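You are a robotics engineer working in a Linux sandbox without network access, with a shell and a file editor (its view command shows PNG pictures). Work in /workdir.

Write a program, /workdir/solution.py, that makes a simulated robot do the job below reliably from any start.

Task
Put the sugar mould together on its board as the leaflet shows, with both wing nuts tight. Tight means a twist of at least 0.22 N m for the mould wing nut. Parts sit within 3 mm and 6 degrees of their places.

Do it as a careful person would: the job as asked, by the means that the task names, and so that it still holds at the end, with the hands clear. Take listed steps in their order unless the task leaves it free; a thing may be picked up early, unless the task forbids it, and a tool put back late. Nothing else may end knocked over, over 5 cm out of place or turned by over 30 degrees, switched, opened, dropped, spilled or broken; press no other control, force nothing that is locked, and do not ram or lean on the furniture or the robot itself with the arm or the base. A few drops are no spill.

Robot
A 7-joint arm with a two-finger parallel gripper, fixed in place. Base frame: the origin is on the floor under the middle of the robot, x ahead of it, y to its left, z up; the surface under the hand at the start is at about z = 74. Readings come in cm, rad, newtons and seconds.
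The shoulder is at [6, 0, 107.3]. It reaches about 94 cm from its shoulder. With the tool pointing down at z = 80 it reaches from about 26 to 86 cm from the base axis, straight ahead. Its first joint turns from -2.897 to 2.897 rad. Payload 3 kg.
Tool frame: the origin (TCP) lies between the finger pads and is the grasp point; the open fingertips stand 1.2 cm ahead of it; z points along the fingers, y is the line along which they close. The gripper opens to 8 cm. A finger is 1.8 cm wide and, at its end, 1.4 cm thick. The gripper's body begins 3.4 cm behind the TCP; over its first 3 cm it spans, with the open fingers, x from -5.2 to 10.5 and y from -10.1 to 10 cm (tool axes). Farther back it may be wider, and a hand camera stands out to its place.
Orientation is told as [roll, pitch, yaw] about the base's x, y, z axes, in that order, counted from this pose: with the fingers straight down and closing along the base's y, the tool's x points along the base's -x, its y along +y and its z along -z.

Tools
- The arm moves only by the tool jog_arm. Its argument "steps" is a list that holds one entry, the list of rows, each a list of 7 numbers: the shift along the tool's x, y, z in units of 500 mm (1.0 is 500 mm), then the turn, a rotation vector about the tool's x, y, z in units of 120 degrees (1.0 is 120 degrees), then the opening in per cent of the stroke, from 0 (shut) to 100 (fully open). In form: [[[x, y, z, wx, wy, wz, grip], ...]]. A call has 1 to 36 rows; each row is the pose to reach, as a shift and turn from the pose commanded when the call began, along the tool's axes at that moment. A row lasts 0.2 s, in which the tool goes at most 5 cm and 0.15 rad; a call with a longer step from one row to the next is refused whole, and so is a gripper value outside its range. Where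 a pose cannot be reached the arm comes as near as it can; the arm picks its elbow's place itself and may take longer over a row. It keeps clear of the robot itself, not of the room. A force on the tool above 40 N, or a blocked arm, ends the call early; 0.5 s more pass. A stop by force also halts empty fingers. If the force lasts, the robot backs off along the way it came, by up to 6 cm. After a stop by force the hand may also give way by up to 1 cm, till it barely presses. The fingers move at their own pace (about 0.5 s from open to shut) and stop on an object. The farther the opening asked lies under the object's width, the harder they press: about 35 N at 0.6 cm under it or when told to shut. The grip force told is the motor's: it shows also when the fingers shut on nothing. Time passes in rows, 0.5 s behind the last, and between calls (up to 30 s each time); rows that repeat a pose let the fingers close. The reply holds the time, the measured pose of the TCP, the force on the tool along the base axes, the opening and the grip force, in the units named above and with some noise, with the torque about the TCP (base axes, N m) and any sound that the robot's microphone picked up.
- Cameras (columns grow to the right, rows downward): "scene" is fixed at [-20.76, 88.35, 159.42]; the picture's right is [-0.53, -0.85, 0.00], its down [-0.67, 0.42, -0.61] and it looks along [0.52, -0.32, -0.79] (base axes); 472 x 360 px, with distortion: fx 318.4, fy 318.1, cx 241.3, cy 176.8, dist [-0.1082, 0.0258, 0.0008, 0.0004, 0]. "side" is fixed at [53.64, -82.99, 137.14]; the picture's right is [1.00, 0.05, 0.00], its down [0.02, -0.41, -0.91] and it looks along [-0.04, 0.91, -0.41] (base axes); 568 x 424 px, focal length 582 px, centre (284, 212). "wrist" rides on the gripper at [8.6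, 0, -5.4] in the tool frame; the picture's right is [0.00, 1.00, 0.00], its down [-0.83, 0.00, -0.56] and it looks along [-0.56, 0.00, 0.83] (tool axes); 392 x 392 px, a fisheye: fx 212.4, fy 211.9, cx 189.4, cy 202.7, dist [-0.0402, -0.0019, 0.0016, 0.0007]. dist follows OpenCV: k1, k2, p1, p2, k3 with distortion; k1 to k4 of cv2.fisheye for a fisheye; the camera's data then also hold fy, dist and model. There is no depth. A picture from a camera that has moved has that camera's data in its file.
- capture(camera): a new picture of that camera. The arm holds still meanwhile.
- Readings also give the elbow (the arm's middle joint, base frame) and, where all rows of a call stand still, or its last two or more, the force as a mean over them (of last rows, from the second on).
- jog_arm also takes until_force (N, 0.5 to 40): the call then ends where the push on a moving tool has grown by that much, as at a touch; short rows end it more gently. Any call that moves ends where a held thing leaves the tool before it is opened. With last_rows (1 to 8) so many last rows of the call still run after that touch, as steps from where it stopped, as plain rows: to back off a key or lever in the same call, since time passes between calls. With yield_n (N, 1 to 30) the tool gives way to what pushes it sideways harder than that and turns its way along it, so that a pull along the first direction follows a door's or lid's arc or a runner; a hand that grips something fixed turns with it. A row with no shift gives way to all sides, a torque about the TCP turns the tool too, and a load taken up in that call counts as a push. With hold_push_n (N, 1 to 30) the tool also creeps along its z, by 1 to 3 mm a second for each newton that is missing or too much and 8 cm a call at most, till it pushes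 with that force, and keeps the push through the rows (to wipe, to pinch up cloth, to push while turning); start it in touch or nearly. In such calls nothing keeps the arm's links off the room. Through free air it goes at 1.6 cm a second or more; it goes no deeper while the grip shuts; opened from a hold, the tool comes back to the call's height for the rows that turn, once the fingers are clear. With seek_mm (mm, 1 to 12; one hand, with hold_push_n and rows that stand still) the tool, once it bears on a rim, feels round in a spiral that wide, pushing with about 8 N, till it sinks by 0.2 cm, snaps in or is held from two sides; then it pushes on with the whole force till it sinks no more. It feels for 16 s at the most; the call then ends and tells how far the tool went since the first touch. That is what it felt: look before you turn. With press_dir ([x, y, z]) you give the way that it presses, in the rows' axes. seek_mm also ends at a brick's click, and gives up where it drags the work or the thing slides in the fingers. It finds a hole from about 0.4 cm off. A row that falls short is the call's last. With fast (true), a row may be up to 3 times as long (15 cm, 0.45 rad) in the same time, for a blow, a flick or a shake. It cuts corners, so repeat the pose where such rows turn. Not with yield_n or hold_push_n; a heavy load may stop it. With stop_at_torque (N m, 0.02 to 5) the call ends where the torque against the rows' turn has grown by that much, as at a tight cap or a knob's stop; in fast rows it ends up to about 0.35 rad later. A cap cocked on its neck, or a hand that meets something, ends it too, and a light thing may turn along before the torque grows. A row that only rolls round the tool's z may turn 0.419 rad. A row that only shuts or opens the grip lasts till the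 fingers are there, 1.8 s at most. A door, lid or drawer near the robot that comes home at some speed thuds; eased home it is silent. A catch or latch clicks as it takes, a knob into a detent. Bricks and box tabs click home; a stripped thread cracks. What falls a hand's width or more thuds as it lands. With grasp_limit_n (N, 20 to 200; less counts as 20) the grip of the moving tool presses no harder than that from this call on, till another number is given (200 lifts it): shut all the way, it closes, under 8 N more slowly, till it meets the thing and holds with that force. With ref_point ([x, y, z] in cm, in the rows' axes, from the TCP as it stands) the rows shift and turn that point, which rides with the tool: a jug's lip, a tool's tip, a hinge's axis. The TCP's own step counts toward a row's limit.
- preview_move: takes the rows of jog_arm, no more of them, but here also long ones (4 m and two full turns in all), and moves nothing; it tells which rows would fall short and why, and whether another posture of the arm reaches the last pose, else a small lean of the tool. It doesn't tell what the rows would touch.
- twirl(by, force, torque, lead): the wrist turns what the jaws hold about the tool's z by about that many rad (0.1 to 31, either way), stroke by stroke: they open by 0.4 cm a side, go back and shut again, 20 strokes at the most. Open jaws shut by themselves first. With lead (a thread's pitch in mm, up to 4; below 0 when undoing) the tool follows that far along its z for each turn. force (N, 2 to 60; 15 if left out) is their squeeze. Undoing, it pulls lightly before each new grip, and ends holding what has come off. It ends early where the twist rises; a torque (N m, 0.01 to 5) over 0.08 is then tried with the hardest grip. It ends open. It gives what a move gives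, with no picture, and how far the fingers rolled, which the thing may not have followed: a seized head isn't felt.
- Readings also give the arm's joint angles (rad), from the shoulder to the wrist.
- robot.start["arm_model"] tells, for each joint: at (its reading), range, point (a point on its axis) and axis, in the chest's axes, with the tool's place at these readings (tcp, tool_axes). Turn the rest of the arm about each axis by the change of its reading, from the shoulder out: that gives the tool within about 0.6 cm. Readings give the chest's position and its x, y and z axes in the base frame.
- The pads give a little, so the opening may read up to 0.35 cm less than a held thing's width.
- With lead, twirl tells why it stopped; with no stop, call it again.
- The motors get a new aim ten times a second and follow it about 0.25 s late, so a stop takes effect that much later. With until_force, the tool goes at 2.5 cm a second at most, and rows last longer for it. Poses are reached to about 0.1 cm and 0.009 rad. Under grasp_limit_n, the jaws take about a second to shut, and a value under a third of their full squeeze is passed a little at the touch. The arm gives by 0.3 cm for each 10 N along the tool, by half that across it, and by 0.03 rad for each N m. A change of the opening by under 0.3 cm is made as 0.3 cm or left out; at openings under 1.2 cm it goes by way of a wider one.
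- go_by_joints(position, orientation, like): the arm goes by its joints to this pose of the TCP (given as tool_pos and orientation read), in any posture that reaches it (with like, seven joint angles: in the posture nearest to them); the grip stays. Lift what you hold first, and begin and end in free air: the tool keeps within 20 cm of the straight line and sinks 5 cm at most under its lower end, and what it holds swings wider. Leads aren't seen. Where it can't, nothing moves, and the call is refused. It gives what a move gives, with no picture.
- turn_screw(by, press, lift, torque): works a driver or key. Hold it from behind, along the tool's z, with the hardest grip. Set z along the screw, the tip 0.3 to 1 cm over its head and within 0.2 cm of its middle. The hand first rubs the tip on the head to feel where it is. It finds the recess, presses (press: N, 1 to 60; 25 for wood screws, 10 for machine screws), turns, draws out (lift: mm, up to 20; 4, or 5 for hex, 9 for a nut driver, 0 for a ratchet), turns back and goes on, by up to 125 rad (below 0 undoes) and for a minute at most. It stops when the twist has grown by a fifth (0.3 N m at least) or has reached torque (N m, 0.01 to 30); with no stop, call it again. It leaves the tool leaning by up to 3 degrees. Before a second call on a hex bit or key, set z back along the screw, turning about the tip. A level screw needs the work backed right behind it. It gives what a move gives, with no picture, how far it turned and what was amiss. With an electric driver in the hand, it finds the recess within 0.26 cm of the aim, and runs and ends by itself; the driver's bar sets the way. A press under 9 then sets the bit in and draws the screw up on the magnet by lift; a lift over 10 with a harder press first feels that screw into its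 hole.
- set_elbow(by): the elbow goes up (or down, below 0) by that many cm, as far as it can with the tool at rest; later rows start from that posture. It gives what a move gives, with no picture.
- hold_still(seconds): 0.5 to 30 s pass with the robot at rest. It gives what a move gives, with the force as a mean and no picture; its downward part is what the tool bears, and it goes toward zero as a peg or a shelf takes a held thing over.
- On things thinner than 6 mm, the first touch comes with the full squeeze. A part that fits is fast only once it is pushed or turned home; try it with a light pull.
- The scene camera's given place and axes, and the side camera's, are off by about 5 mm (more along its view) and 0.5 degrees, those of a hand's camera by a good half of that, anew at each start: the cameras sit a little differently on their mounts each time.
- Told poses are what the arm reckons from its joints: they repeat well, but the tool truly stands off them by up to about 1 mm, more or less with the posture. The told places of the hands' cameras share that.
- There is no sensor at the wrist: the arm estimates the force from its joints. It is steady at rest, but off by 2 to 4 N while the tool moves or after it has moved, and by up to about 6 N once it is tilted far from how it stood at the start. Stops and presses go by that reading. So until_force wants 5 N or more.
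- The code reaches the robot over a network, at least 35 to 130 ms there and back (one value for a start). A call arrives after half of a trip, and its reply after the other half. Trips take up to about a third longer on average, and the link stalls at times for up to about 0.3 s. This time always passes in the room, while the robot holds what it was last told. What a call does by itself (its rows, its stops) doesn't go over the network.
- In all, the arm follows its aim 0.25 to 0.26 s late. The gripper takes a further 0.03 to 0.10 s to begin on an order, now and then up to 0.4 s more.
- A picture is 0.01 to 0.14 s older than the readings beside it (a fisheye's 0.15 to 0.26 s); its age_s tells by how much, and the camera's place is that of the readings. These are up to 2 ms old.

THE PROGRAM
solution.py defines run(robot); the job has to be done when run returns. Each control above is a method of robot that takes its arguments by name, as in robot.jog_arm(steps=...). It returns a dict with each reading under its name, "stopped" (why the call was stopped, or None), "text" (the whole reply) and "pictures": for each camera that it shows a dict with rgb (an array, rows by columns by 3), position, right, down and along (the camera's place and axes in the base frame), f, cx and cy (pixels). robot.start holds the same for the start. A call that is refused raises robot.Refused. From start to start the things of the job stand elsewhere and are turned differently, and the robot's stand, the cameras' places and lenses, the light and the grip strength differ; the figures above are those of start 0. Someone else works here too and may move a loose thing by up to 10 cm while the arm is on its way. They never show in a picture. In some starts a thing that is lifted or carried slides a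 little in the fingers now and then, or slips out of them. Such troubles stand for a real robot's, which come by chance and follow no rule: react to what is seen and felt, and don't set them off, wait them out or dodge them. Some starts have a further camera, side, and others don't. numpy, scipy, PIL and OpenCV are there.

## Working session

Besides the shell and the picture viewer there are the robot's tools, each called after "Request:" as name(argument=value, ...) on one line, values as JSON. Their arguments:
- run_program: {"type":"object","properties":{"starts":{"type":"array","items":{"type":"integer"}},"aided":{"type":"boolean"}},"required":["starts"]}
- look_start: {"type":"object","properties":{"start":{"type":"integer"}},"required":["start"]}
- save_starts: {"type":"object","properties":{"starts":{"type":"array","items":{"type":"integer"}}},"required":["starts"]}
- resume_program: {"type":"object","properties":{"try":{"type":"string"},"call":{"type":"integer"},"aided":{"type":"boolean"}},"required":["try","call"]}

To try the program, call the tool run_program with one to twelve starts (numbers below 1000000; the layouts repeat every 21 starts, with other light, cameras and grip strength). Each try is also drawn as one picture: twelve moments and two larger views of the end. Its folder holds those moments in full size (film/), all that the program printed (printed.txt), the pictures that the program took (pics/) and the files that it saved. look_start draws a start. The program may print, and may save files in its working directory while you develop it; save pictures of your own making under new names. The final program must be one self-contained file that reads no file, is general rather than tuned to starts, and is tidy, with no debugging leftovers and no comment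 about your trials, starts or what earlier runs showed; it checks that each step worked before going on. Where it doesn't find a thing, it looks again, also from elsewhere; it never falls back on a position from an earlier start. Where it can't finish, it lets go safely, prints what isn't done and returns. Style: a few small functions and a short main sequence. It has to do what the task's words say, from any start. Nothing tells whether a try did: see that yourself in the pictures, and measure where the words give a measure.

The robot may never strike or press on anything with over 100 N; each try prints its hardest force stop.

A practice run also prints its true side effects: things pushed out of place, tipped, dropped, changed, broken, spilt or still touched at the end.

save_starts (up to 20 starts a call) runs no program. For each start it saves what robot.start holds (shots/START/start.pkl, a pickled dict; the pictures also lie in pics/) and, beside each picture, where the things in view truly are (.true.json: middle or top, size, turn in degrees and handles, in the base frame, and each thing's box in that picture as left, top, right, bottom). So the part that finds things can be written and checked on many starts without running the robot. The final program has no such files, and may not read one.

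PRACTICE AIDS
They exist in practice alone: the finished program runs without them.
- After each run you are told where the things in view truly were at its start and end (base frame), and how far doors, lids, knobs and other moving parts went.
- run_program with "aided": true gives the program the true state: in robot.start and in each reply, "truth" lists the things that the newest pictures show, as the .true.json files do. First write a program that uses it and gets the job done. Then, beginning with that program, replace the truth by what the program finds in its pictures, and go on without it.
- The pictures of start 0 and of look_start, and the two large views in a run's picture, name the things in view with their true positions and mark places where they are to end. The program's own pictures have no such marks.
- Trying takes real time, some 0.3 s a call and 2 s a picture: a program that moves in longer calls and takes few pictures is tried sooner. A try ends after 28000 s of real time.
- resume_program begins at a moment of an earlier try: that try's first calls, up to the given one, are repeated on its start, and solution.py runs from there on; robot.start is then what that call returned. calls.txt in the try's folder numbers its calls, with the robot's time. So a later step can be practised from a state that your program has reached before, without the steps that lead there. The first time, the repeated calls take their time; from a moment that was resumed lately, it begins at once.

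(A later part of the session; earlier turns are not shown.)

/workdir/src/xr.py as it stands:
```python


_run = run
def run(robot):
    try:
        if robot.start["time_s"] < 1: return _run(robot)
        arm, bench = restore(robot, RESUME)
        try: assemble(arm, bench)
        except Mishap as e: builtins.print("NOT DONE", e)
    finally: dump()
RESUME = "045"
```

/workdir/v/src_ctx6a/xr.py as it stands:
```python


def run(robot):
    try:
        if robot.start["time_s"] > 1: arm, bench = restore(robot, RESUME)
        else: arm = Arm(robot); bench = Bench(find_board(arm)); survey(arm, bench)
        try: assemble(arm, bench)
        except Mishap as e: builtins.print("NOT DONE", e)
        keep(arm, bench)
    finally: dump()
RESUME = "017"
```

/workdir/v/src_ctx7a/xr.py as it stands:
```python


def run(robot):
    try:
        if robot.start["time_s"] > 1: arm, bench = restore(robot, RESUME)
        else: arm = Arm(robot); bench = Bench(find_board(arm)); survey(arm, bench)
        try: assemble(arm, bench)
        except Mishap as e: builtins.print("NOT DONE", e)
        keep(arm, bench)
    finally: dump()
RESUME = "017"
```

```bash
cd /workdir && cat src/p5_plan.py src/p7_job.py
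```

```text
# ---------------------------------------------------------------- planning

HOVER = 5.5


@dataclass(eq=False)
class Grip:
    """A way to take a part. The poses are the tool's, in the part's frame: as it waits, comes, and then holds."""
    cost: float
    width: float
    opening: float
    wait: np.ndarray
    come: np.ndarray
    hold: np.ndarray


def release(kind, width):
    """How far the fingers open to let go of a part in the mould."""
    return round(width + (1.8 if kind.round else 0.8), 1)


def grips_on_wood(part, quarters):
    """Across two faces, from the part's top or from a side so many quarter turns round from it.

    Pitch and lean are for parts that lie far out, close in or hemmed in.
    """
    kind, (length, half, top) = part.kind, part.kind.shape.high
    offsets = {RAILS: (0, 2.1, 4.2, 6.3, 8.4, 10.5), BLOCKS: (0, 3.9, 5.0), SLATS: (0, 1.0, 4.0, 4.9),
               COMBS: (2.1, 6.3, 10.3), BARS: (0, 2.5, 5.0)}[kind]
    deep = 0.6 if kind is BARS else top / 2
    section = shift(z=top - deep) @ turn("x", quarters * PI / 2)
    half, deep = (deep, half) if quarters % 2 else (half, deep)
    for x, end, pitch, lean in itertools.product(sorted({s * x for x in offsets for s in (-1, 1)}), (0, PI),
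                                                 np.arange(-2, 4) * 0.2, np.arange(-3, 4) * 0.16):
        height = max(deep - 0.3 + 0.5 * abs(pitch), 1.15 * np.cos(pitch) + abs(np.sin(pitch)) + 0.15 - deep)
        over = section @ turn("z", end) @ shift(x, 0, height)
        hold = over @ turn("y", -pitch) @ FINGERS_DOWN
        come, wait = (over @ shift(z=abs(lean) + up) @ turn("x", lean) @ turn("y", -pitch) @ FINGERS_DOWN for up in (0, HOVER))
        near_end = apply(inv(hold) @ over, (-length - x, 0, deep - height))
        unseen = kind is not RAILS and near_end[0] - 8.6 > 0.25 * (near_end[2] + 5.4)
        cost = (0.15 if kind is RAILS else 0.3) * abs(x) + 2 * abs(pitch) + 10 * abs(lean) + 3 * unseen
        for play in (1.5, 0.8):
            yield Grip(cost + 0.4 / play, 2 * half, round(2 * half + play + 2 * abs(lean), 1), wait, come, hold)


def round_grip(part, cost, middle, width, opening, heading, slant, lean=0.0):
    """A grip at this point on a peg's or nut's axis, as deep as the table allows."""
    axis, opening, by_tips = part.pose[:3, 2], round(opening, 1), part.kind is NUTS and width > 4
    across = unit(np.cross(axis, (0, 0, 1)))
    if by_tips:
        across = part.pose[:3, 0] * (1 if part.pose[:3, 0] @ across > 0 else -1)
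    frame = pose(apply(part.pose, (0, 0, middle)), np.c_[-axis, across, np.cross(across, axis)])
    tool = frame @ turn("z", heading) @ turn("x", lean) @ turn("y", -slant) @ FINGERS_DOWN
    tool, steep = tool @ shift(np.clip(tool[2, 0], -0.45, 0.45)), max(-tool[2, 2], 0.01)
    floor = part.pose[2, 3] - 0.9 if TABLE + 2 < part.pose[2, 3] < TABLE + 6.5 else TABLE
    back = max(0.2, (floor + 0.3 * steep - apply(tool, hand(opening)[0].corners)[:, 2].min()) / steep)
    tool, up = tool @ shift(z=-back), unit((0, 0, 1) - tool[2, 1] * tool[:3, 1])
    cost += 100 * (steep < 0.6 or back > (0.95 if by_tips else 1.05))
    return Grip(cost, width, opening, *inv(part.pose) @ [shift(*HOVER * up) @ tool, tool, tool])


def grips_to_upend(part):
    """A peg by its head, a nut by its wing tips; the fingers slant toward the end that has to go down."""
    middle, width, skews = (0.8, 1.8, [0]) if part.kind is PEGS else (1.65, 4.1, both(FACET))
    for slant, end, skew, play in itertools.product((0, 0.15, 0.3, 0.45, 0.58, 0.7, 1.1, 1.5), (0, PI), skews, (1.5, 0.8)):
        cost = 2 * max(0, 0.7 - slant) + 0.4 / play
        yield round_grip(part, cost, middle, width, width + play, end + skew, slant * np.cos(end))


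def grips_to_fetch(part):
    """Any grip that serves to carry a lying peg or nut: (cost, point on its axis, width, span to clear, heading)."""
    holds = ([(0, 0.8, 1.8, 1.8, 0), (0.7, -1.4, 0.9, 0.9, 0), (1.0, -2.9, 0.9, 0.9, 0)] if part.kind is PEGS else
             [(0, 1.65, 4.1, 4.1, skew) for skew in both(FACET)] + [(1.0, 0.7, 1.45, 2.8, PI / 2)])
    for (cost, middle, width, span, heading), end, slant, lean, play in itertools.product(
            holds, (0, PI), np.arange(-2, 5) * 0.18, (0, -0.15, 0.15), (1.4, 0.7)):
        if not lean or span < 3:
            extra = 2 * abs(slant) + 10 * abs(lean) + 0.4 / play
            yield round_grip(part, cost + extra, middle, width, span + play, heading + end, slant, lean)


def fingertips_at(place, heading, pitch):
    """The tool pose that brings the lower end of the fingers to this place."""
    return flat(*place[:2], heading, place[2]) @ turn("y", -pitch) @ FINGERS_DOWN @ shift(-0.85 * np.sign(pitch), 0, -1.15)


def grips_to_scoop(part):
    """A lying peg by its ends, or a nut by its wing tips, with the fingertips on the table."""
    axis, middle, width, skews = (2, -1.4, 6.0, [0]) if part.kind is PEGS else (0, 1.65, 4.0, both(FACET))
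    (x, y, z), heading = apply(part.pose, (0, 0, middle)), np.arctan2(*part.pose[1::-1, axis])
    for end, skew, pitch, play in itertools.product(both(PI / 2), skews, np.arange(-2, 5) * 0.18, (1.4, 0.7)):
        tool = raised(fingertips_at((x, y, TABLE), heading + end + skew, pitch), 0.1 + 0.15 * abs(pitch))
        cost = 0.5 + 2 * abs(pitch) + 0.4 / play + 100 * (z > TABLE + 1.2)
        yield Grip(cost, width, width + play, *inv(part.pose) @ [raised(tool, HOVER), tool, tool])


def touches(part):
    """Ways to put the shut fingers on the part's top."""
    cloud = part.cloud
    top = cloud[cloud[:, 2] > cloud[:, 2].max() - 0.2].mean(0)
    for n, pitch in itertools.product(range(12), (0, 0.3, 0.55)):
        tool = fingertips_at(top, heading_of(part.pose) + n * PI / 6, pitch)
        yield Grip(4 * pitch, 0, 0, *inv(part.pose) @ [raised(tool, HOVER), tool, tool])


def top_side(part):
    """How many quarter turns about its length a wooden part's uppermost side lies from its top."""
    return 0 if stands(part.pose) else max(range(4), key=lambda n: (part.pose @ turn("x", n * PI / 2))[2, 2])


def grips_to_fit(part):
    """The grips with which the part can go straight into the mould."""
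    if part.kind.round:
        return grips_to_upend(part)
    return [] if top_side(part) else grips_on_wood(part, 0)


def grips_to_move(part):
    return [*grips_to_fetch(part), *grips_to_scoop(part)] if part.kind.round else grips_on_wood(part, top_side(part))


def room(tool, opening, obstacles, wrist, floor=TABLE):
    """How far the fingers, and how far the hand and wrist, keep from things and from the floor."""
    obstacles = obstacles[norm(obstacles - tool[:3, 3], axis=1) < 40]
    close = apply(inv(tool), obstacles[norm(obstacles - tool[:3, 3], axis=1) < 32])
    fingers, body = (min(shape.distance(points).min(initial=9), apply(tool, shape.corners)[:, 2].min() - floor)
                     for shape, points in zip(hand(opening), (close[norm(close, axis=1) < 9], close)))
    return fingers, min(body, min(norm(obstacles - wrist, axis=1).min(initial=20), wrist[2] - TABLE) - 7)


def lifted(T, height):
    """The pose T, raised to this height and so far drawn into reach."""
    out, rise = T[:2, 3] - SHOULDER[:2], max(0, height - T[2, 3])
    return shift(*unit(out) * np.clip(np.clip(norm(out), 36, 72) - norm(out), -rise / 2, rise / 2), rise) @ T


def effort(joints, tools, openings, obstacles):
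    """The cost of working at each of these tool poses, and of rising from there; infinite where it can't be done."""
    q, margin = joints.inverse(tools)
    for higher in (raised(tools, 5), [lifted(T, T[2, 3] + 14) for T in tools]):
        margin = np.minimum(margin, joints.inverse(higher, q)[1])
    wrists, costs = joints.forward(q)[1][:, 5], np.full(len(q), np.inf)
    for i in np.flatnonzero(margin > 0.03):
        fingers, body = room(tools[i], openings[i], obstacles, wrists[i])
        space = min(5 * fingers, body)
        if space > 0.3:
            costs[i] = 0.15 / margin[i] + 0.7 / min(space, 2)
    return costs


def choose(joints, part, grips, goals, obstacles, limit, surcharges=itertools.repeat(0)):
    """The best way, at a cost under the limit, to take the part and bring it to one of the goals: (cost, grip, goal)."""
    grips, best = sorted(grips, key=lambda g: g.cost), (limit, None, None)
    while grips and grips[0].cost + 1 < best[0]:
        batch, grips = grips[:24], grips[24:]
        taking = effort(joints, np.array([part.pose @ g.come for g in batch]), [g.opening for g in batch], obstacles)
        ways = [(g.cost + t + s, g, goal) for g, t in zip(batch, taking) for goal, s in zip(goals, surcharges)
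                if g.cost + t + s + 0.5 < best[0]]
        if ways:
            setting = effort(joints, np.array([goal @ g.hold for _, g, goal in ways]),
                             [release(part.kind, g.width) for _, g, _ in ways], obstacles)
            best = min([best] + [(c + s, g, goal) for (c, g, goal), s in zip(ways, setting)], key=lambda w: w[0])
    return best


def direct_move(joints, bench, parts, goals, limit):
    """The best way to bring one of the parts straight to one of the goals: (part, grip, goal) or None."""
    ways = [(*choose(joints, part, grips_to_fit(part), goals, bench.obstacles(part), limit), part) for part in parts]
    _, grip, goal, part = min(ways, key=lambda w: w[0])
    return grip and (part, grip, goal)


def relay_move(joints, bench, parts, goals, limit):
    """A way to lay one of the parts down anew, such that it can then go straight to one of the goals."""
    for part in parts:
        obstacles = bench.obstacles(part)
        for places in bench.places(part):
            laid = [Part(part.kind, T) for T in places]
            onward = [choose(joints, p, grips_to_fit(p), goals, obstacles, 5) for p in laid]
            surcharges = [cost - 1.5 if grip else np.inf for cost, grip, _ in onward]
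            _, grip, goal = choose(joints, part, grips_to_move(part), places, obstacles, limit, surcharges)
            if grip:
                return part, grip, goal


def clearing_move(joints, bench, part):
    """A way to take away the nearest neighbour of a hemmed-in part."""
    gaps = {other: cKDTree(other.cloud).query(part.cloud)[0].min() for other in bench.loose if other is not part}
    for other in sorted(gaps, key=gaps.get):
        for places in bench.places(other) if gaps[other] < 4 else []:
            _, grip, goal = choose(joints, other, grips_to_move(other), places, bench.obstacles(other), 16)
            if grip:
                return other, grip, goal


def slide_move(joints, bench, part):
    """The best way to slide a hemmed-in part under a fingertip to where it can be gripped."""
    obstacles, table = bench.obstacles(part), cKDTree(bench.spots[:, :2])

    def space(T):
        return part.kind.shape.distance(apply(inv(T), obstacles)).min()

    def toil(touch, T):
        return touch.cost + effort(joints, (T @ touch.hold)[None], [0], obstacles)[0]

    touch = min(touches(part), key=lambda touch: toil(touch, part.pose))
    ways, least = [(np.inf, None)], min(space(part.pose) - 0.1, 0.5)
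    tippy = part.kind.thin and not top_side(part)
    for angle in heading_of(part.pose) + np.arange(0, 12, 6 if tippy else 1) * PI / 6:
        for distance in range(16):
            slid = Part(part.kind, shift(distance * np.cos(angle), distance * np.sin(angle)) @ part.pose)
            if space(slid.pose) < least or np.isinf(toil(touch, slid.pose)):
                break
            if distance in (3, 6, 9, 12, 15) and table.query(slid.pose[:2, 3])[0] < 8:
                cost = choose(joints, slid, grips_to_move(slid), [slid.pose], obstacles, 5)[0]
                ways.append((cost + 0.1 * distance - 0.3 * min(space(slid.pose), 4), (part, touch, slid.pose)))
    return min(ways, key=lambda w: w[0])[1]


def plan(joints, bench, kind, seat):
    """The next move toward filling the seat: (part, grip, goal, whether the goal is the seat)."""
    goals = [bench.board @ raised(seat, kind.stops[-1]) @ turn("z", 2 * PI * i / kind.turns) for i in range(kind.turns)]
    parts = [part for part in bench.loose if part.kind is kind]
    if not parts:
        raise Mishap("no %s was found" % kind.name)
    for limit in (6, 16):
        if move := direct_move(joints, bench, parts, goals, limit):
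            return *move, True
        if move := relay_move(joints, bench, parts, goals, limit):
            return *move, False
    for free, part in itertools.product((clearing_move, slide_move), parts):
        if move := free(joints, bench, part):
            return *move, False
    raise Mishap("no way was found to take the %s" % kind.name)


# ---------------------------------------------------------------- getting about

class Mishap(Exception):
    """A step did not work out."""


def clearance(arm, postures, obstacles):
    """How far the hand and its load keep from things in these postures."""
    tools, points, _ = arm.joints.forward(postures)
    opening, load = round(max(arm.opening, arm.grip), 1), arm.held
    space = min(min(room(T, opening, obstacles, wrist, TABLE + 3)) for T, wrist in zip(tools, points[:, 5]))
    for T in tools @ load.pose if load else []:
        close = obstacles[norm(obstacles - T[:3, 3], axis=1) < 20]
        space = min(space, load.kind.shape.distance(apply(inv(T), close)).min(initial=9),
                    apply(T, load.kind.shape.corners)[:, 2].min() - TABLE - 3)
    return space


def travel(arm, goal, obstacles=np.empty((0, 3))):
    """Brings the tool to the goal: up, across by the joints, and down, by the lowest way that is clear."""
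    ways = []
    for height in TABLE + np.array([12, 16, 21, 27, 34, 42, 50]):
        start, end = lifted(arm.tool, height), lifted(goal, height)
        (first,), margin_first = arm.joints.inverse([start], [arm.q])
        (last,), margin_last = arm.joints.inverse([end])
        postures = np.linspace(first, last, int((abs(last - first) * (3, 3, 3, 2, 1, 1, 1)).max() / 0.12) + 2)
        space = min(clearance(arm, postures, obstacles), 2.5) - 10 * (min(margin_first, margin_last) < 0.05)
        ways.append((space, start, postures, end))
        if space == 2.5:
            break
    _, start, postures, end = max(ways, key=lambda w: w[0])
    arm.move(start)
    if arm.reply["stopped"] or not (arm.swing(postures, end) and arm.move(goal, goal)):
        raise Mishap("the arm was stopped on its way")


def camera_at(place, heading, pitch):
    """The tool pose that puts the wrist camera at this place, drawn into easy reach."""
    out = place[:2] - SHOULDER[:2]
    spot = SHOULDER[:2] + unit(out) * np.clip(norm(out), 30, 68)
    return flat(*spot, heading, place[2]) @ turn("y", -pitch) @ FINGERS_DOWN @ shift(-8.6, 0, 5.4)


# ---------------------------------------------------------------- looking round

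def sight_board(views, rejected):
    """The likeliest place of the board in the views, with its y axis pointing away from the robot."""
    chart = Chart(views, flat(*SHOULDER[:2]), (-81, 81), (-81, 81), 0.6)
    wood = chart.paint(["deck", "pale", "brown"], DECK) - chart.paint(["table"], DECK)
    for _, T in chart.match(wood, BOARD, shift(), 8, rim=3):
        if 30 < norm(T[:2, 3] - SHOULDER[:2]) < 75 and all(norm(T[:3, 3] - U[:3, 3]) > 8 for U in rejected):
            return T if T[:2, 1] @ (T[:2, 3] - SHOULDER[:2]) > 0 else T @ turn("z", PI)
    raise Mishap("the board was not found")


def find_board(arm):
    """Finds the board and, from pictures taken all round it, how the wrist camera truly sits on the hand."""
    pictures, rejected = arm.robot.start["pictures"], []
    overviews = [View(pictures["scene"]), View(pictures["wrist"], arm.opening)]
    for _ in range(5):
        board = sight_board(overviews, rejected)
        travel(arm, camera_at(board[:3, 3] + (0, 0, 40), bearing(board[:3, 3]), -0.35))
        overviews.append(arm.look())
        board = sight_board(overviews, rejected)
        board, share = fit(BOARD, board, overviews[-1:], (1, 1, 0.5, 0.01, 0.01, 0.05), (2, 1, 0.5, 0.2), ground=["table"])
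        if share < 0.45:
            rejected.append(board)
            continue
        views = []
        for x, heading, pitch in ((0, -1.57, 0), (9, 0, 0), (0, 0, 0.55), (-9, 0, 0), (0, 1.57, 0), (0, 3, 0), (0, 3, 0.45)):
            spot = apply(board, (x, 0, 18))
            travel(arm, flat(*spot[:2], bearing(spot) + heading, spot[2]) @ turn("y", pitch) @ FINGERS_DOWN)
            views.append(arm.look())
        board = flat(*board[:2, 3], heading_of(board))
        board, share = fit(BOARD, board, views, (1, 1, 0.1, 0.002, 0.002, 0.05), (2, 1, 0.5, 0.3, 0.15, 0.06, 0.06),
                           ground=["table"], mount_spread=(0.3, 0.3, 0.3, 0.01, 0.01, 0.01))
        if share > 0.8:
            arm.mount = views[0].mount
            return board
    raise Mishap("the board was not found")


def follow_board(bench, views):
    """Finds the board again if it has been shifted."""
    for guess in (lambda: bench.board, lambda: sight_board(views, [])):
        T = flat(*guess()[:2, 3], heading_of(guess()), bench.board[2, 3])
        T, share = fit(bench.mould(), T, near(views, T), (1, 1, 0, 0, 0, 0.05), (1.0, 0.5, 0.2, 0.08), ground=["table"])
        if share > 0.45:
            bench.board = T if norm(gap(bench.board, T) * (1, 1, 1, 0, 0, 15)) > 0.2 else bench.board
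            return


def survey(arm, bench, lost=None):
    """Looks the whole table over from above, each time from other places, and from close by where a part was lost."""
    aside, views = (0, 7, -7)[bench.surveys % 3], []
    stations = [(x + aside, 18, 34, 0) for x in range(-46, 47, 23)] + [(x + aside, -10, 31, -0.26) for x in range(46, -47, -23)]
    if lost:
        x, y, _ = apply(inv(bench.board), lost.pose[:3, 3])
        stations = [(x + dx, min(y + dy, 12), 24, -0.15) for dx, dy in ((-8, -5), (0, 3), (8, -5))] + stations
    lowest = max([p.cloud[:, 2].max() for p in bench.loose], default=TABLE) - TABLE + 14
    arm.grip, bench.surveys = 8.0, bench.surveys + 1
    for x, y, z, pitch in stations:
        place = apply(bench.board, (x, y, max(z, lowest)))
        with contextlib.suppress(Mishap):
            travel(arm, camera_at(place, heading_of(bench.board) + PI / 2, pitch), bench.obstacles())
        views.append(arm.look())
    follow_board(bench, views)
    bench.take_stock(views, lost)
    trace("stock", bench, lost)
```

```bash
cd /workdir && cat src/p8_act.py src/p9_main.py src/dev.py
```

```text
# ---------------------------------------------------------------- handling parts

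GRIPPED = (0.06, 0.04, 0.02, 0.006, 0.002, 0.006)       # how far a part may lie off the pose that the grip gave it
POSTURE = (0.15, 0.15, 0.06, 0.002, 0.002, 0.005)       # how far the mould may seem to shift with the arm's posture


def lower(arm, *poses, force=9):
    """Comes down through the poses, the last bit very gently. False if something was in the way."""
    *_, before, end = arm.tool, *poses
    way = gap(end, before)
    nearly = end @ nudge(way * min(1, 0.9 / (norm(way[:3]) + 1e-6)))
    return arm.follow(line([arm.tool, *poses[:-1], nearly], 0.4) + line([nearly, end], 0.13) + [end], until_force=force)


def sight_closely(view, bench, part):
    """Where the view has a loose part, or None if it isn't about where it was."""
    kind, was = part.kind, part.pose
    others = [(p.kind.shape, p.pose) for p in bench.loose if p is not part] + [(bench.mould(), bench.board)]
    guesses, slack = part.settlings(), np.array(kind.slack)
    if not kind.round and stands(was):
        slack[3:5] = 0.02
    elif not kind.round:
        guesses += [was @ shift(x) for along in np.arange(1.5, 10, 1.5) for x in both(along)]
    reaches = (0.8, 0.4, 0.15, 0.06) if was[2, 3] < TABLE + 5 else (0.3, 0.15, 0.06)
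    T, share = search(kind.shape, guesses, 0.65, [view], slack, reaches, others, GROUND, True)
    enough = 0.3 if kind.round and hue(Part(kind, T), [view], others) > 0.4 else 0.45
    return T if share > enough and norm(gap(was, T)[:3]) < 1.3 else None


def approach(arm, bench, part, grip):
    """Waits over the part and looks at it from close by. False if it lies so differently that the grip won't do.

    A part that is not seen from there is trusted only once a new survey has found it in the same place.
    """
    was, arm.grip = part.pose, grip.opening
    travel(arm, was @ grip.wait, bench.obstacles())
    T = sight_closely(arm.look(), bench, part)
    if T is not None:
        part.pose = T
    elif all(norm(was[:3, 3] - place) > 0.7 for place in bench.doubted):
        bench.doubted.append(was[:3, 3])
        raise Mishap("the %s is no longer where it was" % part.kind.name)
    moved = gap(was, part.pose)
    return norm(moved[:3]) < 0.6 and norm(moved[3:]) < 0.15


def take(arm, bench, part, grip):
    """Comes down on the part, grips and lifts it. A nut is kept away from the cells, where no finger could reach it."""
    kind, tool = part.kind, part.pose @ grip.come
    scoops = apply(tool, hand(grip.opening)[0].corners)[:, 2].min() < TABLE + 0.15
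    lower(arm, part.pose @ grip.wait @ nudge(0.2 * gap(grip.wait, grip.come)), raised(tool, -0.45 * scoops))
    trace("reached", (arm.tool - tool)[:3, 3], arm.reply["contact_force"])
    if norm((arm.tool - tool)[:3, 3]) > 0.4:
        raise Mishap("the fingers met something beside the %s" % kind.name)
    arm.set_grip(0)
    if abs(arm.opening + 0.1 - grip.width) > 0.45:
        raise Mishap("the fingers missed the %s" % kind.name)
    view = arm.look()
    hold = grip.hold @ nudge(gap(tool, arm.tool) * (1, 0, 1, 0, 1, 0))
    T, _ = fit(kind.shape, arm.tool @ inv(hold), [view], kind.slide if kind.round else GRIPPED, (0.2, 0.1, 0.05))
    bench.loose.remove(part)
    arm.held, arm.origin = Part(kind, inv(arm.tool) @ T), T
    aside = shift(*bench.way_off(T[:3, 3]) * (kind is NUTS)) @ arm.tool
    if not arm.move(raised(arm.tool, 2), raised(aside, 2.5), raised(aside, HOVER), step=1.0):
        raise Mishap("the %s did not come up" % kind.name)


def check_hold(arm):
    """Looks how the part lies in the fingers, for it may have slid. Gives the view."""
    view, held = arm.look(), arm.held
    kind, T = held.kind, view.tool @ held.pose
    if arm.opening < 0.3:
        raise Mishap("the %s slipped out of the fingers" % kind.name)
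    scatter = np.random.default_rng(0).normal(0, 1.5, (10 if kind.round else 4, 6))
    guesses = [T] + [T @ nudge(six * kind.slide) for six in scatter]
    slid, slid_share = search(kind.shape, guesses, 0.55, [view], kind.slide, (0.5, 0.3, 0.3, 0.15, 0.06, 0.04))
    firm, share = fit(kind.shape, T, [view], GRIPPED, (0.2, 0.1, 0.05))
    held.pose = inv(view.tool) @ (slid if kind.round or slid_share > share + 0.12 else firm)
    return view


def locate_mould(view, bench, part):
    """Where this view has the board; the part (base frame) may hide some of it."""
    board, share = fit(bench.mould(), bench.board, [view], POSTURE, (0.3, 0.15, 0.06, 0.04), [(part.kind.shape, part.pose)])
    if share < 0.25:
        raise Mishap("the board is no longer where it was")
    return board


def feel_in(arm, width=3):
    """Presses lightly and feels round till the held part sinks."""
    down = arm.tool[:3, :3].T @ (0, 0, -1)
    arm.follow([arm.tool] * 2, hold_push_n=8, seek_mm=width, press_dir=down.tolist())


def line_up(arm, bench, seat, height):
    """Brings the held part to this height over its seat (board's frame). Gives the seat as seen from there."""
    held = arm.held
    for _ in range(4):
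        view = check_hold(arm)
        seen = locate_mould(view, bench, Part(held.kind, arm.tool @ held.pose)) @ seat
        goal, foot = raised(seen, height) @ inv(held.pose), apply(held.pose @ inv(seen), Part(held.kind, seen).foot)
        miss = apply(goal, foot) - apply(arm.tool, foot)
        if norm(miss[:2]) < 0.05 and abs(miss[2]) < 0.5 and norm(gap(goal, arm.tool)[3:]) < 0.012:
            break
        arm.settle(goal, foot)
    return seen


def sink(arm, bench, seat, stop, next_stop):
    """Lines the held part up at one stop and lowers it to the next. If it gets stuck it is lifted out again: False."""
    held, kind = arm.held, arm.held.kind
    seen = line_up(arm, bench, seat, stop)

    def above():
        return (arm.tool @ held.pose - seen)[2, 3] - next_stop

    lower(arm, raised(arm.tool, -above() - 0.15 * (next_stop == kind.stops[-1])))
    trace("down", above(), gap(raised(seen, next_stop), arm.tool @ held.pose))
    for enough in {PEGS: (), NUTS: (0.06, 0.25, 0.25)}.get(kind, (0.25,) * 3):
        if above() > enough:
            feel_in(arm)
            check_hold(arm)
            trace("felt", above(), gap(raised(seen, next_stop), arm.tool @ held.pose))
    if above() > 0.3:
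        arm.move(raised(arm.tool, kind.stops[0] - next_stop - above()), step=0.5)
        return False
    return True


def set_in(arm, bench, seat):
    """Lowers the held part into its seat (board's frame).

    A peg that misses its hole is tried again to either side, in the direction that the camera judges worst.
    """
    held, stops = arm.held, arm.held.kind.stops
    travel(arm, bench.board @ raised(seat, stops[0] + 2) @ inv(held.pose), bench.obstacles())
    across = unit(np.cross((inv(bench.board) @ arm.tool)[:3, 1], (0, 0, 1)))
    for aside in (0, 0.35, -0.35) if held.kind is PEGS else [0]:
        if all(sink(arm, bench, shift(*aside * across) @ seat, *pair) for pair in zip(stops, stops[1:])):
            return
    raise Mishap("the %s would not go in" % held.kind.name)


def let_go(arm, opening):
    """Opens the fingers and draws them off, first the way they point."""
    arm.set_grip(opening)
    arm.held, off = None, arm.tool @ shift(z=-2.5)
    arm.move(off, raised(off, HOVER - 2.5), step=0.8)


def set_down(arm, bench, place, opening):
    """Lays the held part down at this pose. A thin part that is to stand on its end goes into a notch of the mould."""
    held = arm.held
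    if held.kind.thin and stands(place):
        set_in(arm, bench, inv(bench.board) @ place)
    else:
        travel(arm, raised(place, 2) @ inv(held.pose), bench.obstacles())
        check_hold(arm)
        arm.settle(raised(place, 1) @ inv(held.pose), held.pose[:3, 3])
        lower(arm, raised(arm.tool, -1.12), force=7)
    bench.loose.append(Part(held.kind, shift(*(arm.tool @ held.pose - place)[:2, 3]) @ place))
    let_go(arm, opening)


def slide(arm, part, touch, goal):
    """Presses the shut fingers on the part and slides it to the goal."""
    tool = part.pose @ touch.come
    lower(arm, raised(tool, 0.6), force=7) and arm.move(raised(tool, -1.0), step=0.13, until_force=7)
    pressing = raised(arm.tool, -0.25)
    arm.move(pressing, shift(*(goal - part.pose)[:3, 3]) @ pressing, step=0.4, until_force=22)
    trace("slid", arm.reply["contact_force"], (arm.tool - tool)[:3, 3], (goal - part.pose)[:3, 3])
    arm.move(raised(arm.tool, HOVER), step=1.0)
    part.pose = goal


def press_home(arm, bench, top):
    """Pushes down on this point (board's frame) with the shut fingers. Gives how far above it they were stopped."""
    top, arm.grip = apply(bench.board, top), 0.0
    tool = flat(*top[:2], bearing(top), top[2] + 1.2) @ FINGERS_DOWN
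    travel(arm, raised(tool, 4.5), bench.obstacles())
    lower(arm, raised(tool, -0.25), force=25)
    proud = arm.tool[2, 3] - tool[2, 3]
    arm.move(raised(tool, 4))
    return proud


def inspect(view, bench, part, spread):
    """Finds a part in the mould. Gives the board's pose, the part's in the board's frame, and the share of edges seen."""
    board = locate_mould(view, bench, Part(part.kind, bench.board @ part.pose))
    T, share = fit(part.kind.shape, board @ part.pose, [view], spread, (0.3, 0.15, 0.06, 0.04), [(bench.mould(), board)])
    return board, inv(board) @ T, share


def sits(arm, bench, part, press):
    """Whether the part (board's frame) sits in its seat, after it has been pressed home if that is asked."""
    kind = part.kind
    proud = press_home(arm, bench, apply(part.pose, (4 * (kind is not PEGS), 0, kind.shape.high[2]))) if press else 0
    view = arm.look()
    board, T, share = inspect(view, bench, part, (0.1, 0.1, 0.05, 0.01, 0.005, 0.01 * (kind is not PEGS)))
    coloured = hue(Part(kind, board @ T), [view], [(bench.mould(), board)])
    trace("seat", gap(part.pose, T), proud, coloured, share)
    return proud < 0.25 and norm(gap(part.pose, T)[:3]) < 0.3 and (coloured > 0.4 if kind is PEGS else share > 0.5)


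# ---------------------------------------------------------------- the wing nuts

FORK, FORK_OPEN = 2.2, 5.4      # openings that take the hub between the fingers, and that clear the wings
TAKE_UP = 0.73                  # how far the fork turns before it meets the wings
TWIST = 0.45                    # N m, twice what counts as tight


def fork_at(board, nut):
    """The tool's pose with a finger on either side of the hub of a nut (board's frame)."""
    return board @ flat(*nut[:2, 3], heading_of(nut), nut[2, 3] + 1.65) @ FINGERS_DOWN


def stroke(arm):
    """Turns the nut on by its wings, as far as the wrist goes. True if it came tight on the way."""
    arm.set_grip(FORK)
    if arm.roll(arm.joints.high[6] - 0.5 - arm.q[6], 0.14, stop_at_torque=TWIST):
        return False
    for _ in range(3):
        arm.follow([arm.tool @ turn("z", 0.07)] * 5)
        trace("tight", arm.reply["finger_force"], arm.reply["moment"], arm.opening, arm.q[6])
        if arm.reply["finger_force"] > 8 and arm.reply["moment"][2] > TWIST:
            return True
    return False


def screw_down(arm, bench, nut):
    """Runs a nut down its stud and tightens it. The fingers push on its wings like a fork."""
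    seat, arm.grip, tight = NUTS.seats[0][2, 3], FORK_OPEN, False
    forks = [fork_at(bench.board, nut.pose @ turn("z", a)) for a in (0, PI)]
    travel(arm, raised(forks[arm.joints.inverse(forks)[1].argmax()], 3), bench.obstacles())
    for _ in range(24):
        view = arm.look()
        board, nut.pose, share = inspect(view, bench, nut, (0, 0, 0.2, 0, 0, 0.2))
        there = hue(Part(NUTS, board @ nut.pose), [view]) > 0.25
        trace("nut", nut.pose[2, 3] - seat, share)
        if tight or not there:
            break
        tool = fork_at(board, nut.pose)
        back = -(gap(tool, arm.tool)[5] % PI)
        arm.roll(back + PI * np.ceil((arm.joints.low[6] + 0.3 - arm.q[6] - back) / PI))
        arm.move(min(tool, tool @ turn("z", PI), key=lambda T: abs(gap(arm.tool, T)[5])), step=0.5)
        tight = stroke(arm)
        yaw = heading_of(inv(board) @ arm.tool) + TAKE_UP
        nut.pose = flat(*nut.pose[:2, 3], yaw, max(seat, nut.pose[2, 3] - 0.06))
        arm.set_grip(FORK_OPEN)
    let_go(arm, FORK_OPEN)
    if not (there and tight and nut.pose[2, 3] < seat + 0.2):
        raise Mishap("the wing nut does not come down tight")


# ---------------------------------------------------------------- the job

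def best_turn(arm, bench, goal):
    """The goal of a round part, turned about the upright to suit how the part has come to lie in the fingers."""
    kind = arm.held.kind
    goals = np.array([goal @ turn("z", 2 * PI * i / kind.turns) for i in range(kind.turns)])
    costs = effort(arm.joints, goals @ inv(arm.held.pose), [release(kind, arm.opening)] * kind.turns, bench.obstacles())
    if np.isinf(costs.min()):
        raise Mishap("the %s lies too far askew in the fingers" % kind.name)
    return goals[costs.argmin()]


def fetch(arm, bench, kind, seat):
    """Gets a part into the fingers such that it can go to the seat. Gives the seat, turned to suit, and the grip."""
    for _ in range(10):
        part, grip, goal, direct = plan(arm.joints, bench, kind, seat)
        trace("plan", arm, bench, kind, grip, direct)
        if not approach(arm, bench, part, grip):
            continue
        if not grip.width:
            slide(arm, part, grip, goal)
            survey(arm, bench, part)
            continue
        take(arm, bench, part, grip)
        if direct:
            goal = best_turn(arm, bench, goal) if kind.round else goal
            return raised(inv(bench.board) @ goal, -kind.stops[-1]), grip
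        set_down(arm, bench, goal, release(part.kind, grip.width))
    raise Mishap("the %s could not be taken the right way" % kind.name)


def install(arm, bench, kind, seat):
    """Puts one part in its seat and checks that it sits there."""
    part = fell_in = bench.claim(kind, seat)
    if not part:
        seat, grip = fetch(arm, bench, kind, seat)
        set_in(arm, bench, seat)
        let_go(arm, release(kind, grip.width))
        part = Part(kind, raised(seat, kind.stops[-1] * (kind is NUTS)))
    if kind is NUTS:
        screw_down(arm, bench, part)
    elif not sits(arm, bench, part, kind is PEGS or fell_in):
        raise Mishap("the %s does not sit in its place" % kind.name)
    bench.seated.append(part)


def free_hand(arm, bench):
    """Puts back what the fingers still hold, and draws them off."""
    opening = min(8.0, round(arm.opening + 1.0, 1))
    try:
        if arm.held and arm.opening > 0.3:
            return set_down(arm, bench, arm.origin, opening)
    except Mishap:
        lower(arm, raised(arm.tool, TABLE + 1.5 - arm.tool[2, 3]), force=7)
    let_go(arm, opening)


def fill(arm, bench, kind, seat):
    """Installs a part. After a mishap it frees the hand, looks the table over and tries again."""
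    lost = None
    for tries_left in range(7, -1, -1):
        try:
            if lost:
                survey(arm, bench, lost)
            return install(arm, bench, kind, seat)
        except (Mishap, arm.robot.Refused) as mishap:
            trace("mishap", arm, mishap)
            lost = Part(arm.held.kind, arm.tool @ arm.held.pose) if arm.held else Part(kind, shift(*arm.tool[:3, 3]))
            free_hand(arm, bench)
            if not tries_left:
                raise


def assemble(arm, bench):
    """Fills the seats in the leaflet's order."""
    for kind in KINDS:
        for seat in bench.vacant(kind):
            fill(arm, bench, kind, seat)


def run(robot):
    arm, bench = Arm(robot), Bench()
    try:
        bench.board = find_board(arm)
        survey(arm, bench)
        assemble(arm, bench)
        print("The mould is put together and both wing nuts are tight.")
    except (Mishap, robot.Refused) as mishap:
        left = ["%d x %s" % (len(bench.vacant(kind)), kind.name) for kind in KINDS if bench.vacant(kind)]
        print("Not done, because %s. Still to be fitted: %s." % (mishap, ", ".join(left)))
    arm.move(lifted(arm.tool, TABLE + 30))


# ======== development hooks (not part of the final program)
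import pickle, time, builtins
_out = open("log.txt", "w") if __name__ != "solution" else None
def print(*a):
    builtins.print(*a, file=_out, flush=True)
    if str(a[0]).startswith("Not done"): builtins.print(*a)
np.set_printoptions(precision=2, suppress=True, linewidth=200)
LOG = dict(pics=[], fits=[], calls=-1)
_look = Arm.look
def _dev_look(self):
    robot = self.robot
    class R:
        def capture(s, **k): s.r = robot.capture(**k); return s.r
    self.robot = r = R()
    try: v = _look(self)
    finally: self.robot = robot
    LOG['calls'] = LOG.get('calls', 0) + 1
    v.index = len(LOG["pics"]); truth = r.r.get("truth"); pic = r.r["pictures"]["wrist"]
    pic.update(tool=self.tool, width=self.opening, name="", mount=self.mount, truth=truth, t=self.reply["time_s"], q=self.q)
    LOG["pics"].append({k: x for k, x in pic.items() if k != "rgb"}); return v
Arm.look = _dev_look
import warnings; warnings.simplefilter("ignore")
def six(T): return np.r_[T[:3, 3], Rotation.from_matrix(T[:3, :3]).as_euler("xyz")]
def dump():
    pickle.dump(LOG["pics"], open("pics.pkl", "wb")); pickle.dump({k: v for k, v in LOG.items() if k != "pics"}, open("log.pkl", "wb"))
_fit = fit
SHAPES = dict(BOARD=BOARD, RAIL=RAIL, BLOCK=BLOCK, SLAT=SLAT, COMB=COMB, BAR=BAR, PEG=PEG, NUT=NUT, LEAFLET=LEAFLET)
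def fit(shape, T, views, *a, **k):
    U, share = _fit(shape, T, views, *a, **k)
    if len(views) == 1 and hasattr(views[0], "index"):
        by = sys._getframe(1).f_code.co_name; by = sys._getframe(2).f_code.co_name.replace("sight_closely", "approach") if by == "search" else by
        name = ([n for n, s in SHAPES.items() if s is shape] + ["MOULD"])[0]
        LOG["fits"].append(dict(name=name, pic=views[0].index, T0=T, T=U, share=share, by=by))
        g = gap(T, U); print("    #%d %s %s %.2f" % (views[0].index, by, name, share), g[:3], np.round(g[3:] * 1000).astype(int))
    return U, share
import sys
_note = Arm.note
def _dev_note(self, reply):
    ok = _note(self, reply); LOG["calls"] = LOG.get("calls", 0) + 1
    extra = [l for l in reply["text"].split("\n") if ":" not in l or l.split(":")[0] not in ("time_s", "tool_pos", "orientation", "contact_force", "moment", "gripper_width", "finger_force", "joint angles", "elbow", "chest position", "chest axes", "joints allow a turn about the tool's z of")]
    extra = [l[:200] for l in extra if l.strip() and not l.startswith(('mean force', 'stopped in', 'stops so far', 'taken'))]
    if not ok or extra: print("    !! t=%.1f" % reply["time_s"], str(reply['stopped'])[:70], extra, reply["contact_force"], reply["gripper_width"])
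    return ok
Arm.note = _dev_note
_init = Arm.__init__
def _dev_init(self, robot):
    class R:
        def __getattr__(s, k): return getattr(robot, k)
        def go_by_joints(s, **k):
            try: return robot.go_by_joints(**k)
            except robot.Refused as e: print("    NOTE refused", str(e)[:150], np.array(k["position"]), np.array(k["like"])); raise
    _init(self, R())
Arm.__init__ = _dev_init
def keep(arm, bench):
    ix = lambda L: [(KINDS.index(p.kind), p.pose) for p in L]
    LOG.setdefault("states", []).append(dict(t=arm.reply["time_s"], mount=arm.mount, bias=arm.bias, grip=arm.grip, board=bench.board, others=bench.others, spots=bench.spots, loose=ix(bench.loose), seated=ix(bench.seated))); dump()
def restore(robot, run):
    import glob
    states = [S for f in glob.glob("/workdir/runs/%s*/log.pkl" % run) for S in pickle.load(open(f, "rb")).get("states", [])]
    S = min(states, key=lambda S: abs(S["t"] - robot.start["time_s"])); assert abs(S["t"] - robot.start["time_s"]) < .5
    arm = Arm(robot)
    arm.mount, arm.bias, arm.grip = S["mount"], S["bias"], S["grip"]; arm.note(robot.start); LOG['calls'] = 0
    bench = Bench(); bench.board = S["board"]; bench.others, bench.spots = S["others"], S["spots"]
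    bench.loose, bench.seated = ([Part(KINDS[k], T) for k, T in S[n]] for n in ("loose", "seated"))
    return arm, bench
def trace(what, *a):
    if what == "plan":
        arm, bench, kind, grip, direct = a; keep(arm, bench)
        print(kind.name, "cost %.1f" % grip.cost, "t", arm.reply["time_s"], "direct" if direct else "RELAY" if grip.width else "SLIDE", "w", grip.width, grip.opening, grip.hold[:3, 3], grip.hold[:3, 2], "call", LOG["calls"])
    elif what == "mishap":
        arm, e = a; print("MISHAP", e, arm.reply["time_s"], arm.tool[:3, 3], arm.opening, "call", LOG["calls"]); arm.look()
    elif what == "stock":
        bench, lost = a
        for p in bench.loose:
            if lost and p.kind is lost.kind: print("    stock", p.kind.name, apply(inv(bench.board) @ p.pose, p.kind.shape.middle), "up", p.pose[2, :3])
    else: print("   ", what, *[x * (1, 1, 1, 1e3, 1e3, 1e3) if np.shape(x) == (6,) else "%.2f" % x if np.ndim(x) == 0 else x for x in a])
```

```bash
cd /workdir && cp -r src v/src_ctx8a && sh mk.sh src/dev.py src/xr.py && python -c "import ast;ast.parse(open('solution.py').read())" && df -h . | tail -1 && free -m | head -2
```

```text
/dev/vda        252G  4.5G   77G   6% /
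               total        used        free      shared  buff/cache   available
Mem:            3984         376        3592          13         256        3608
```

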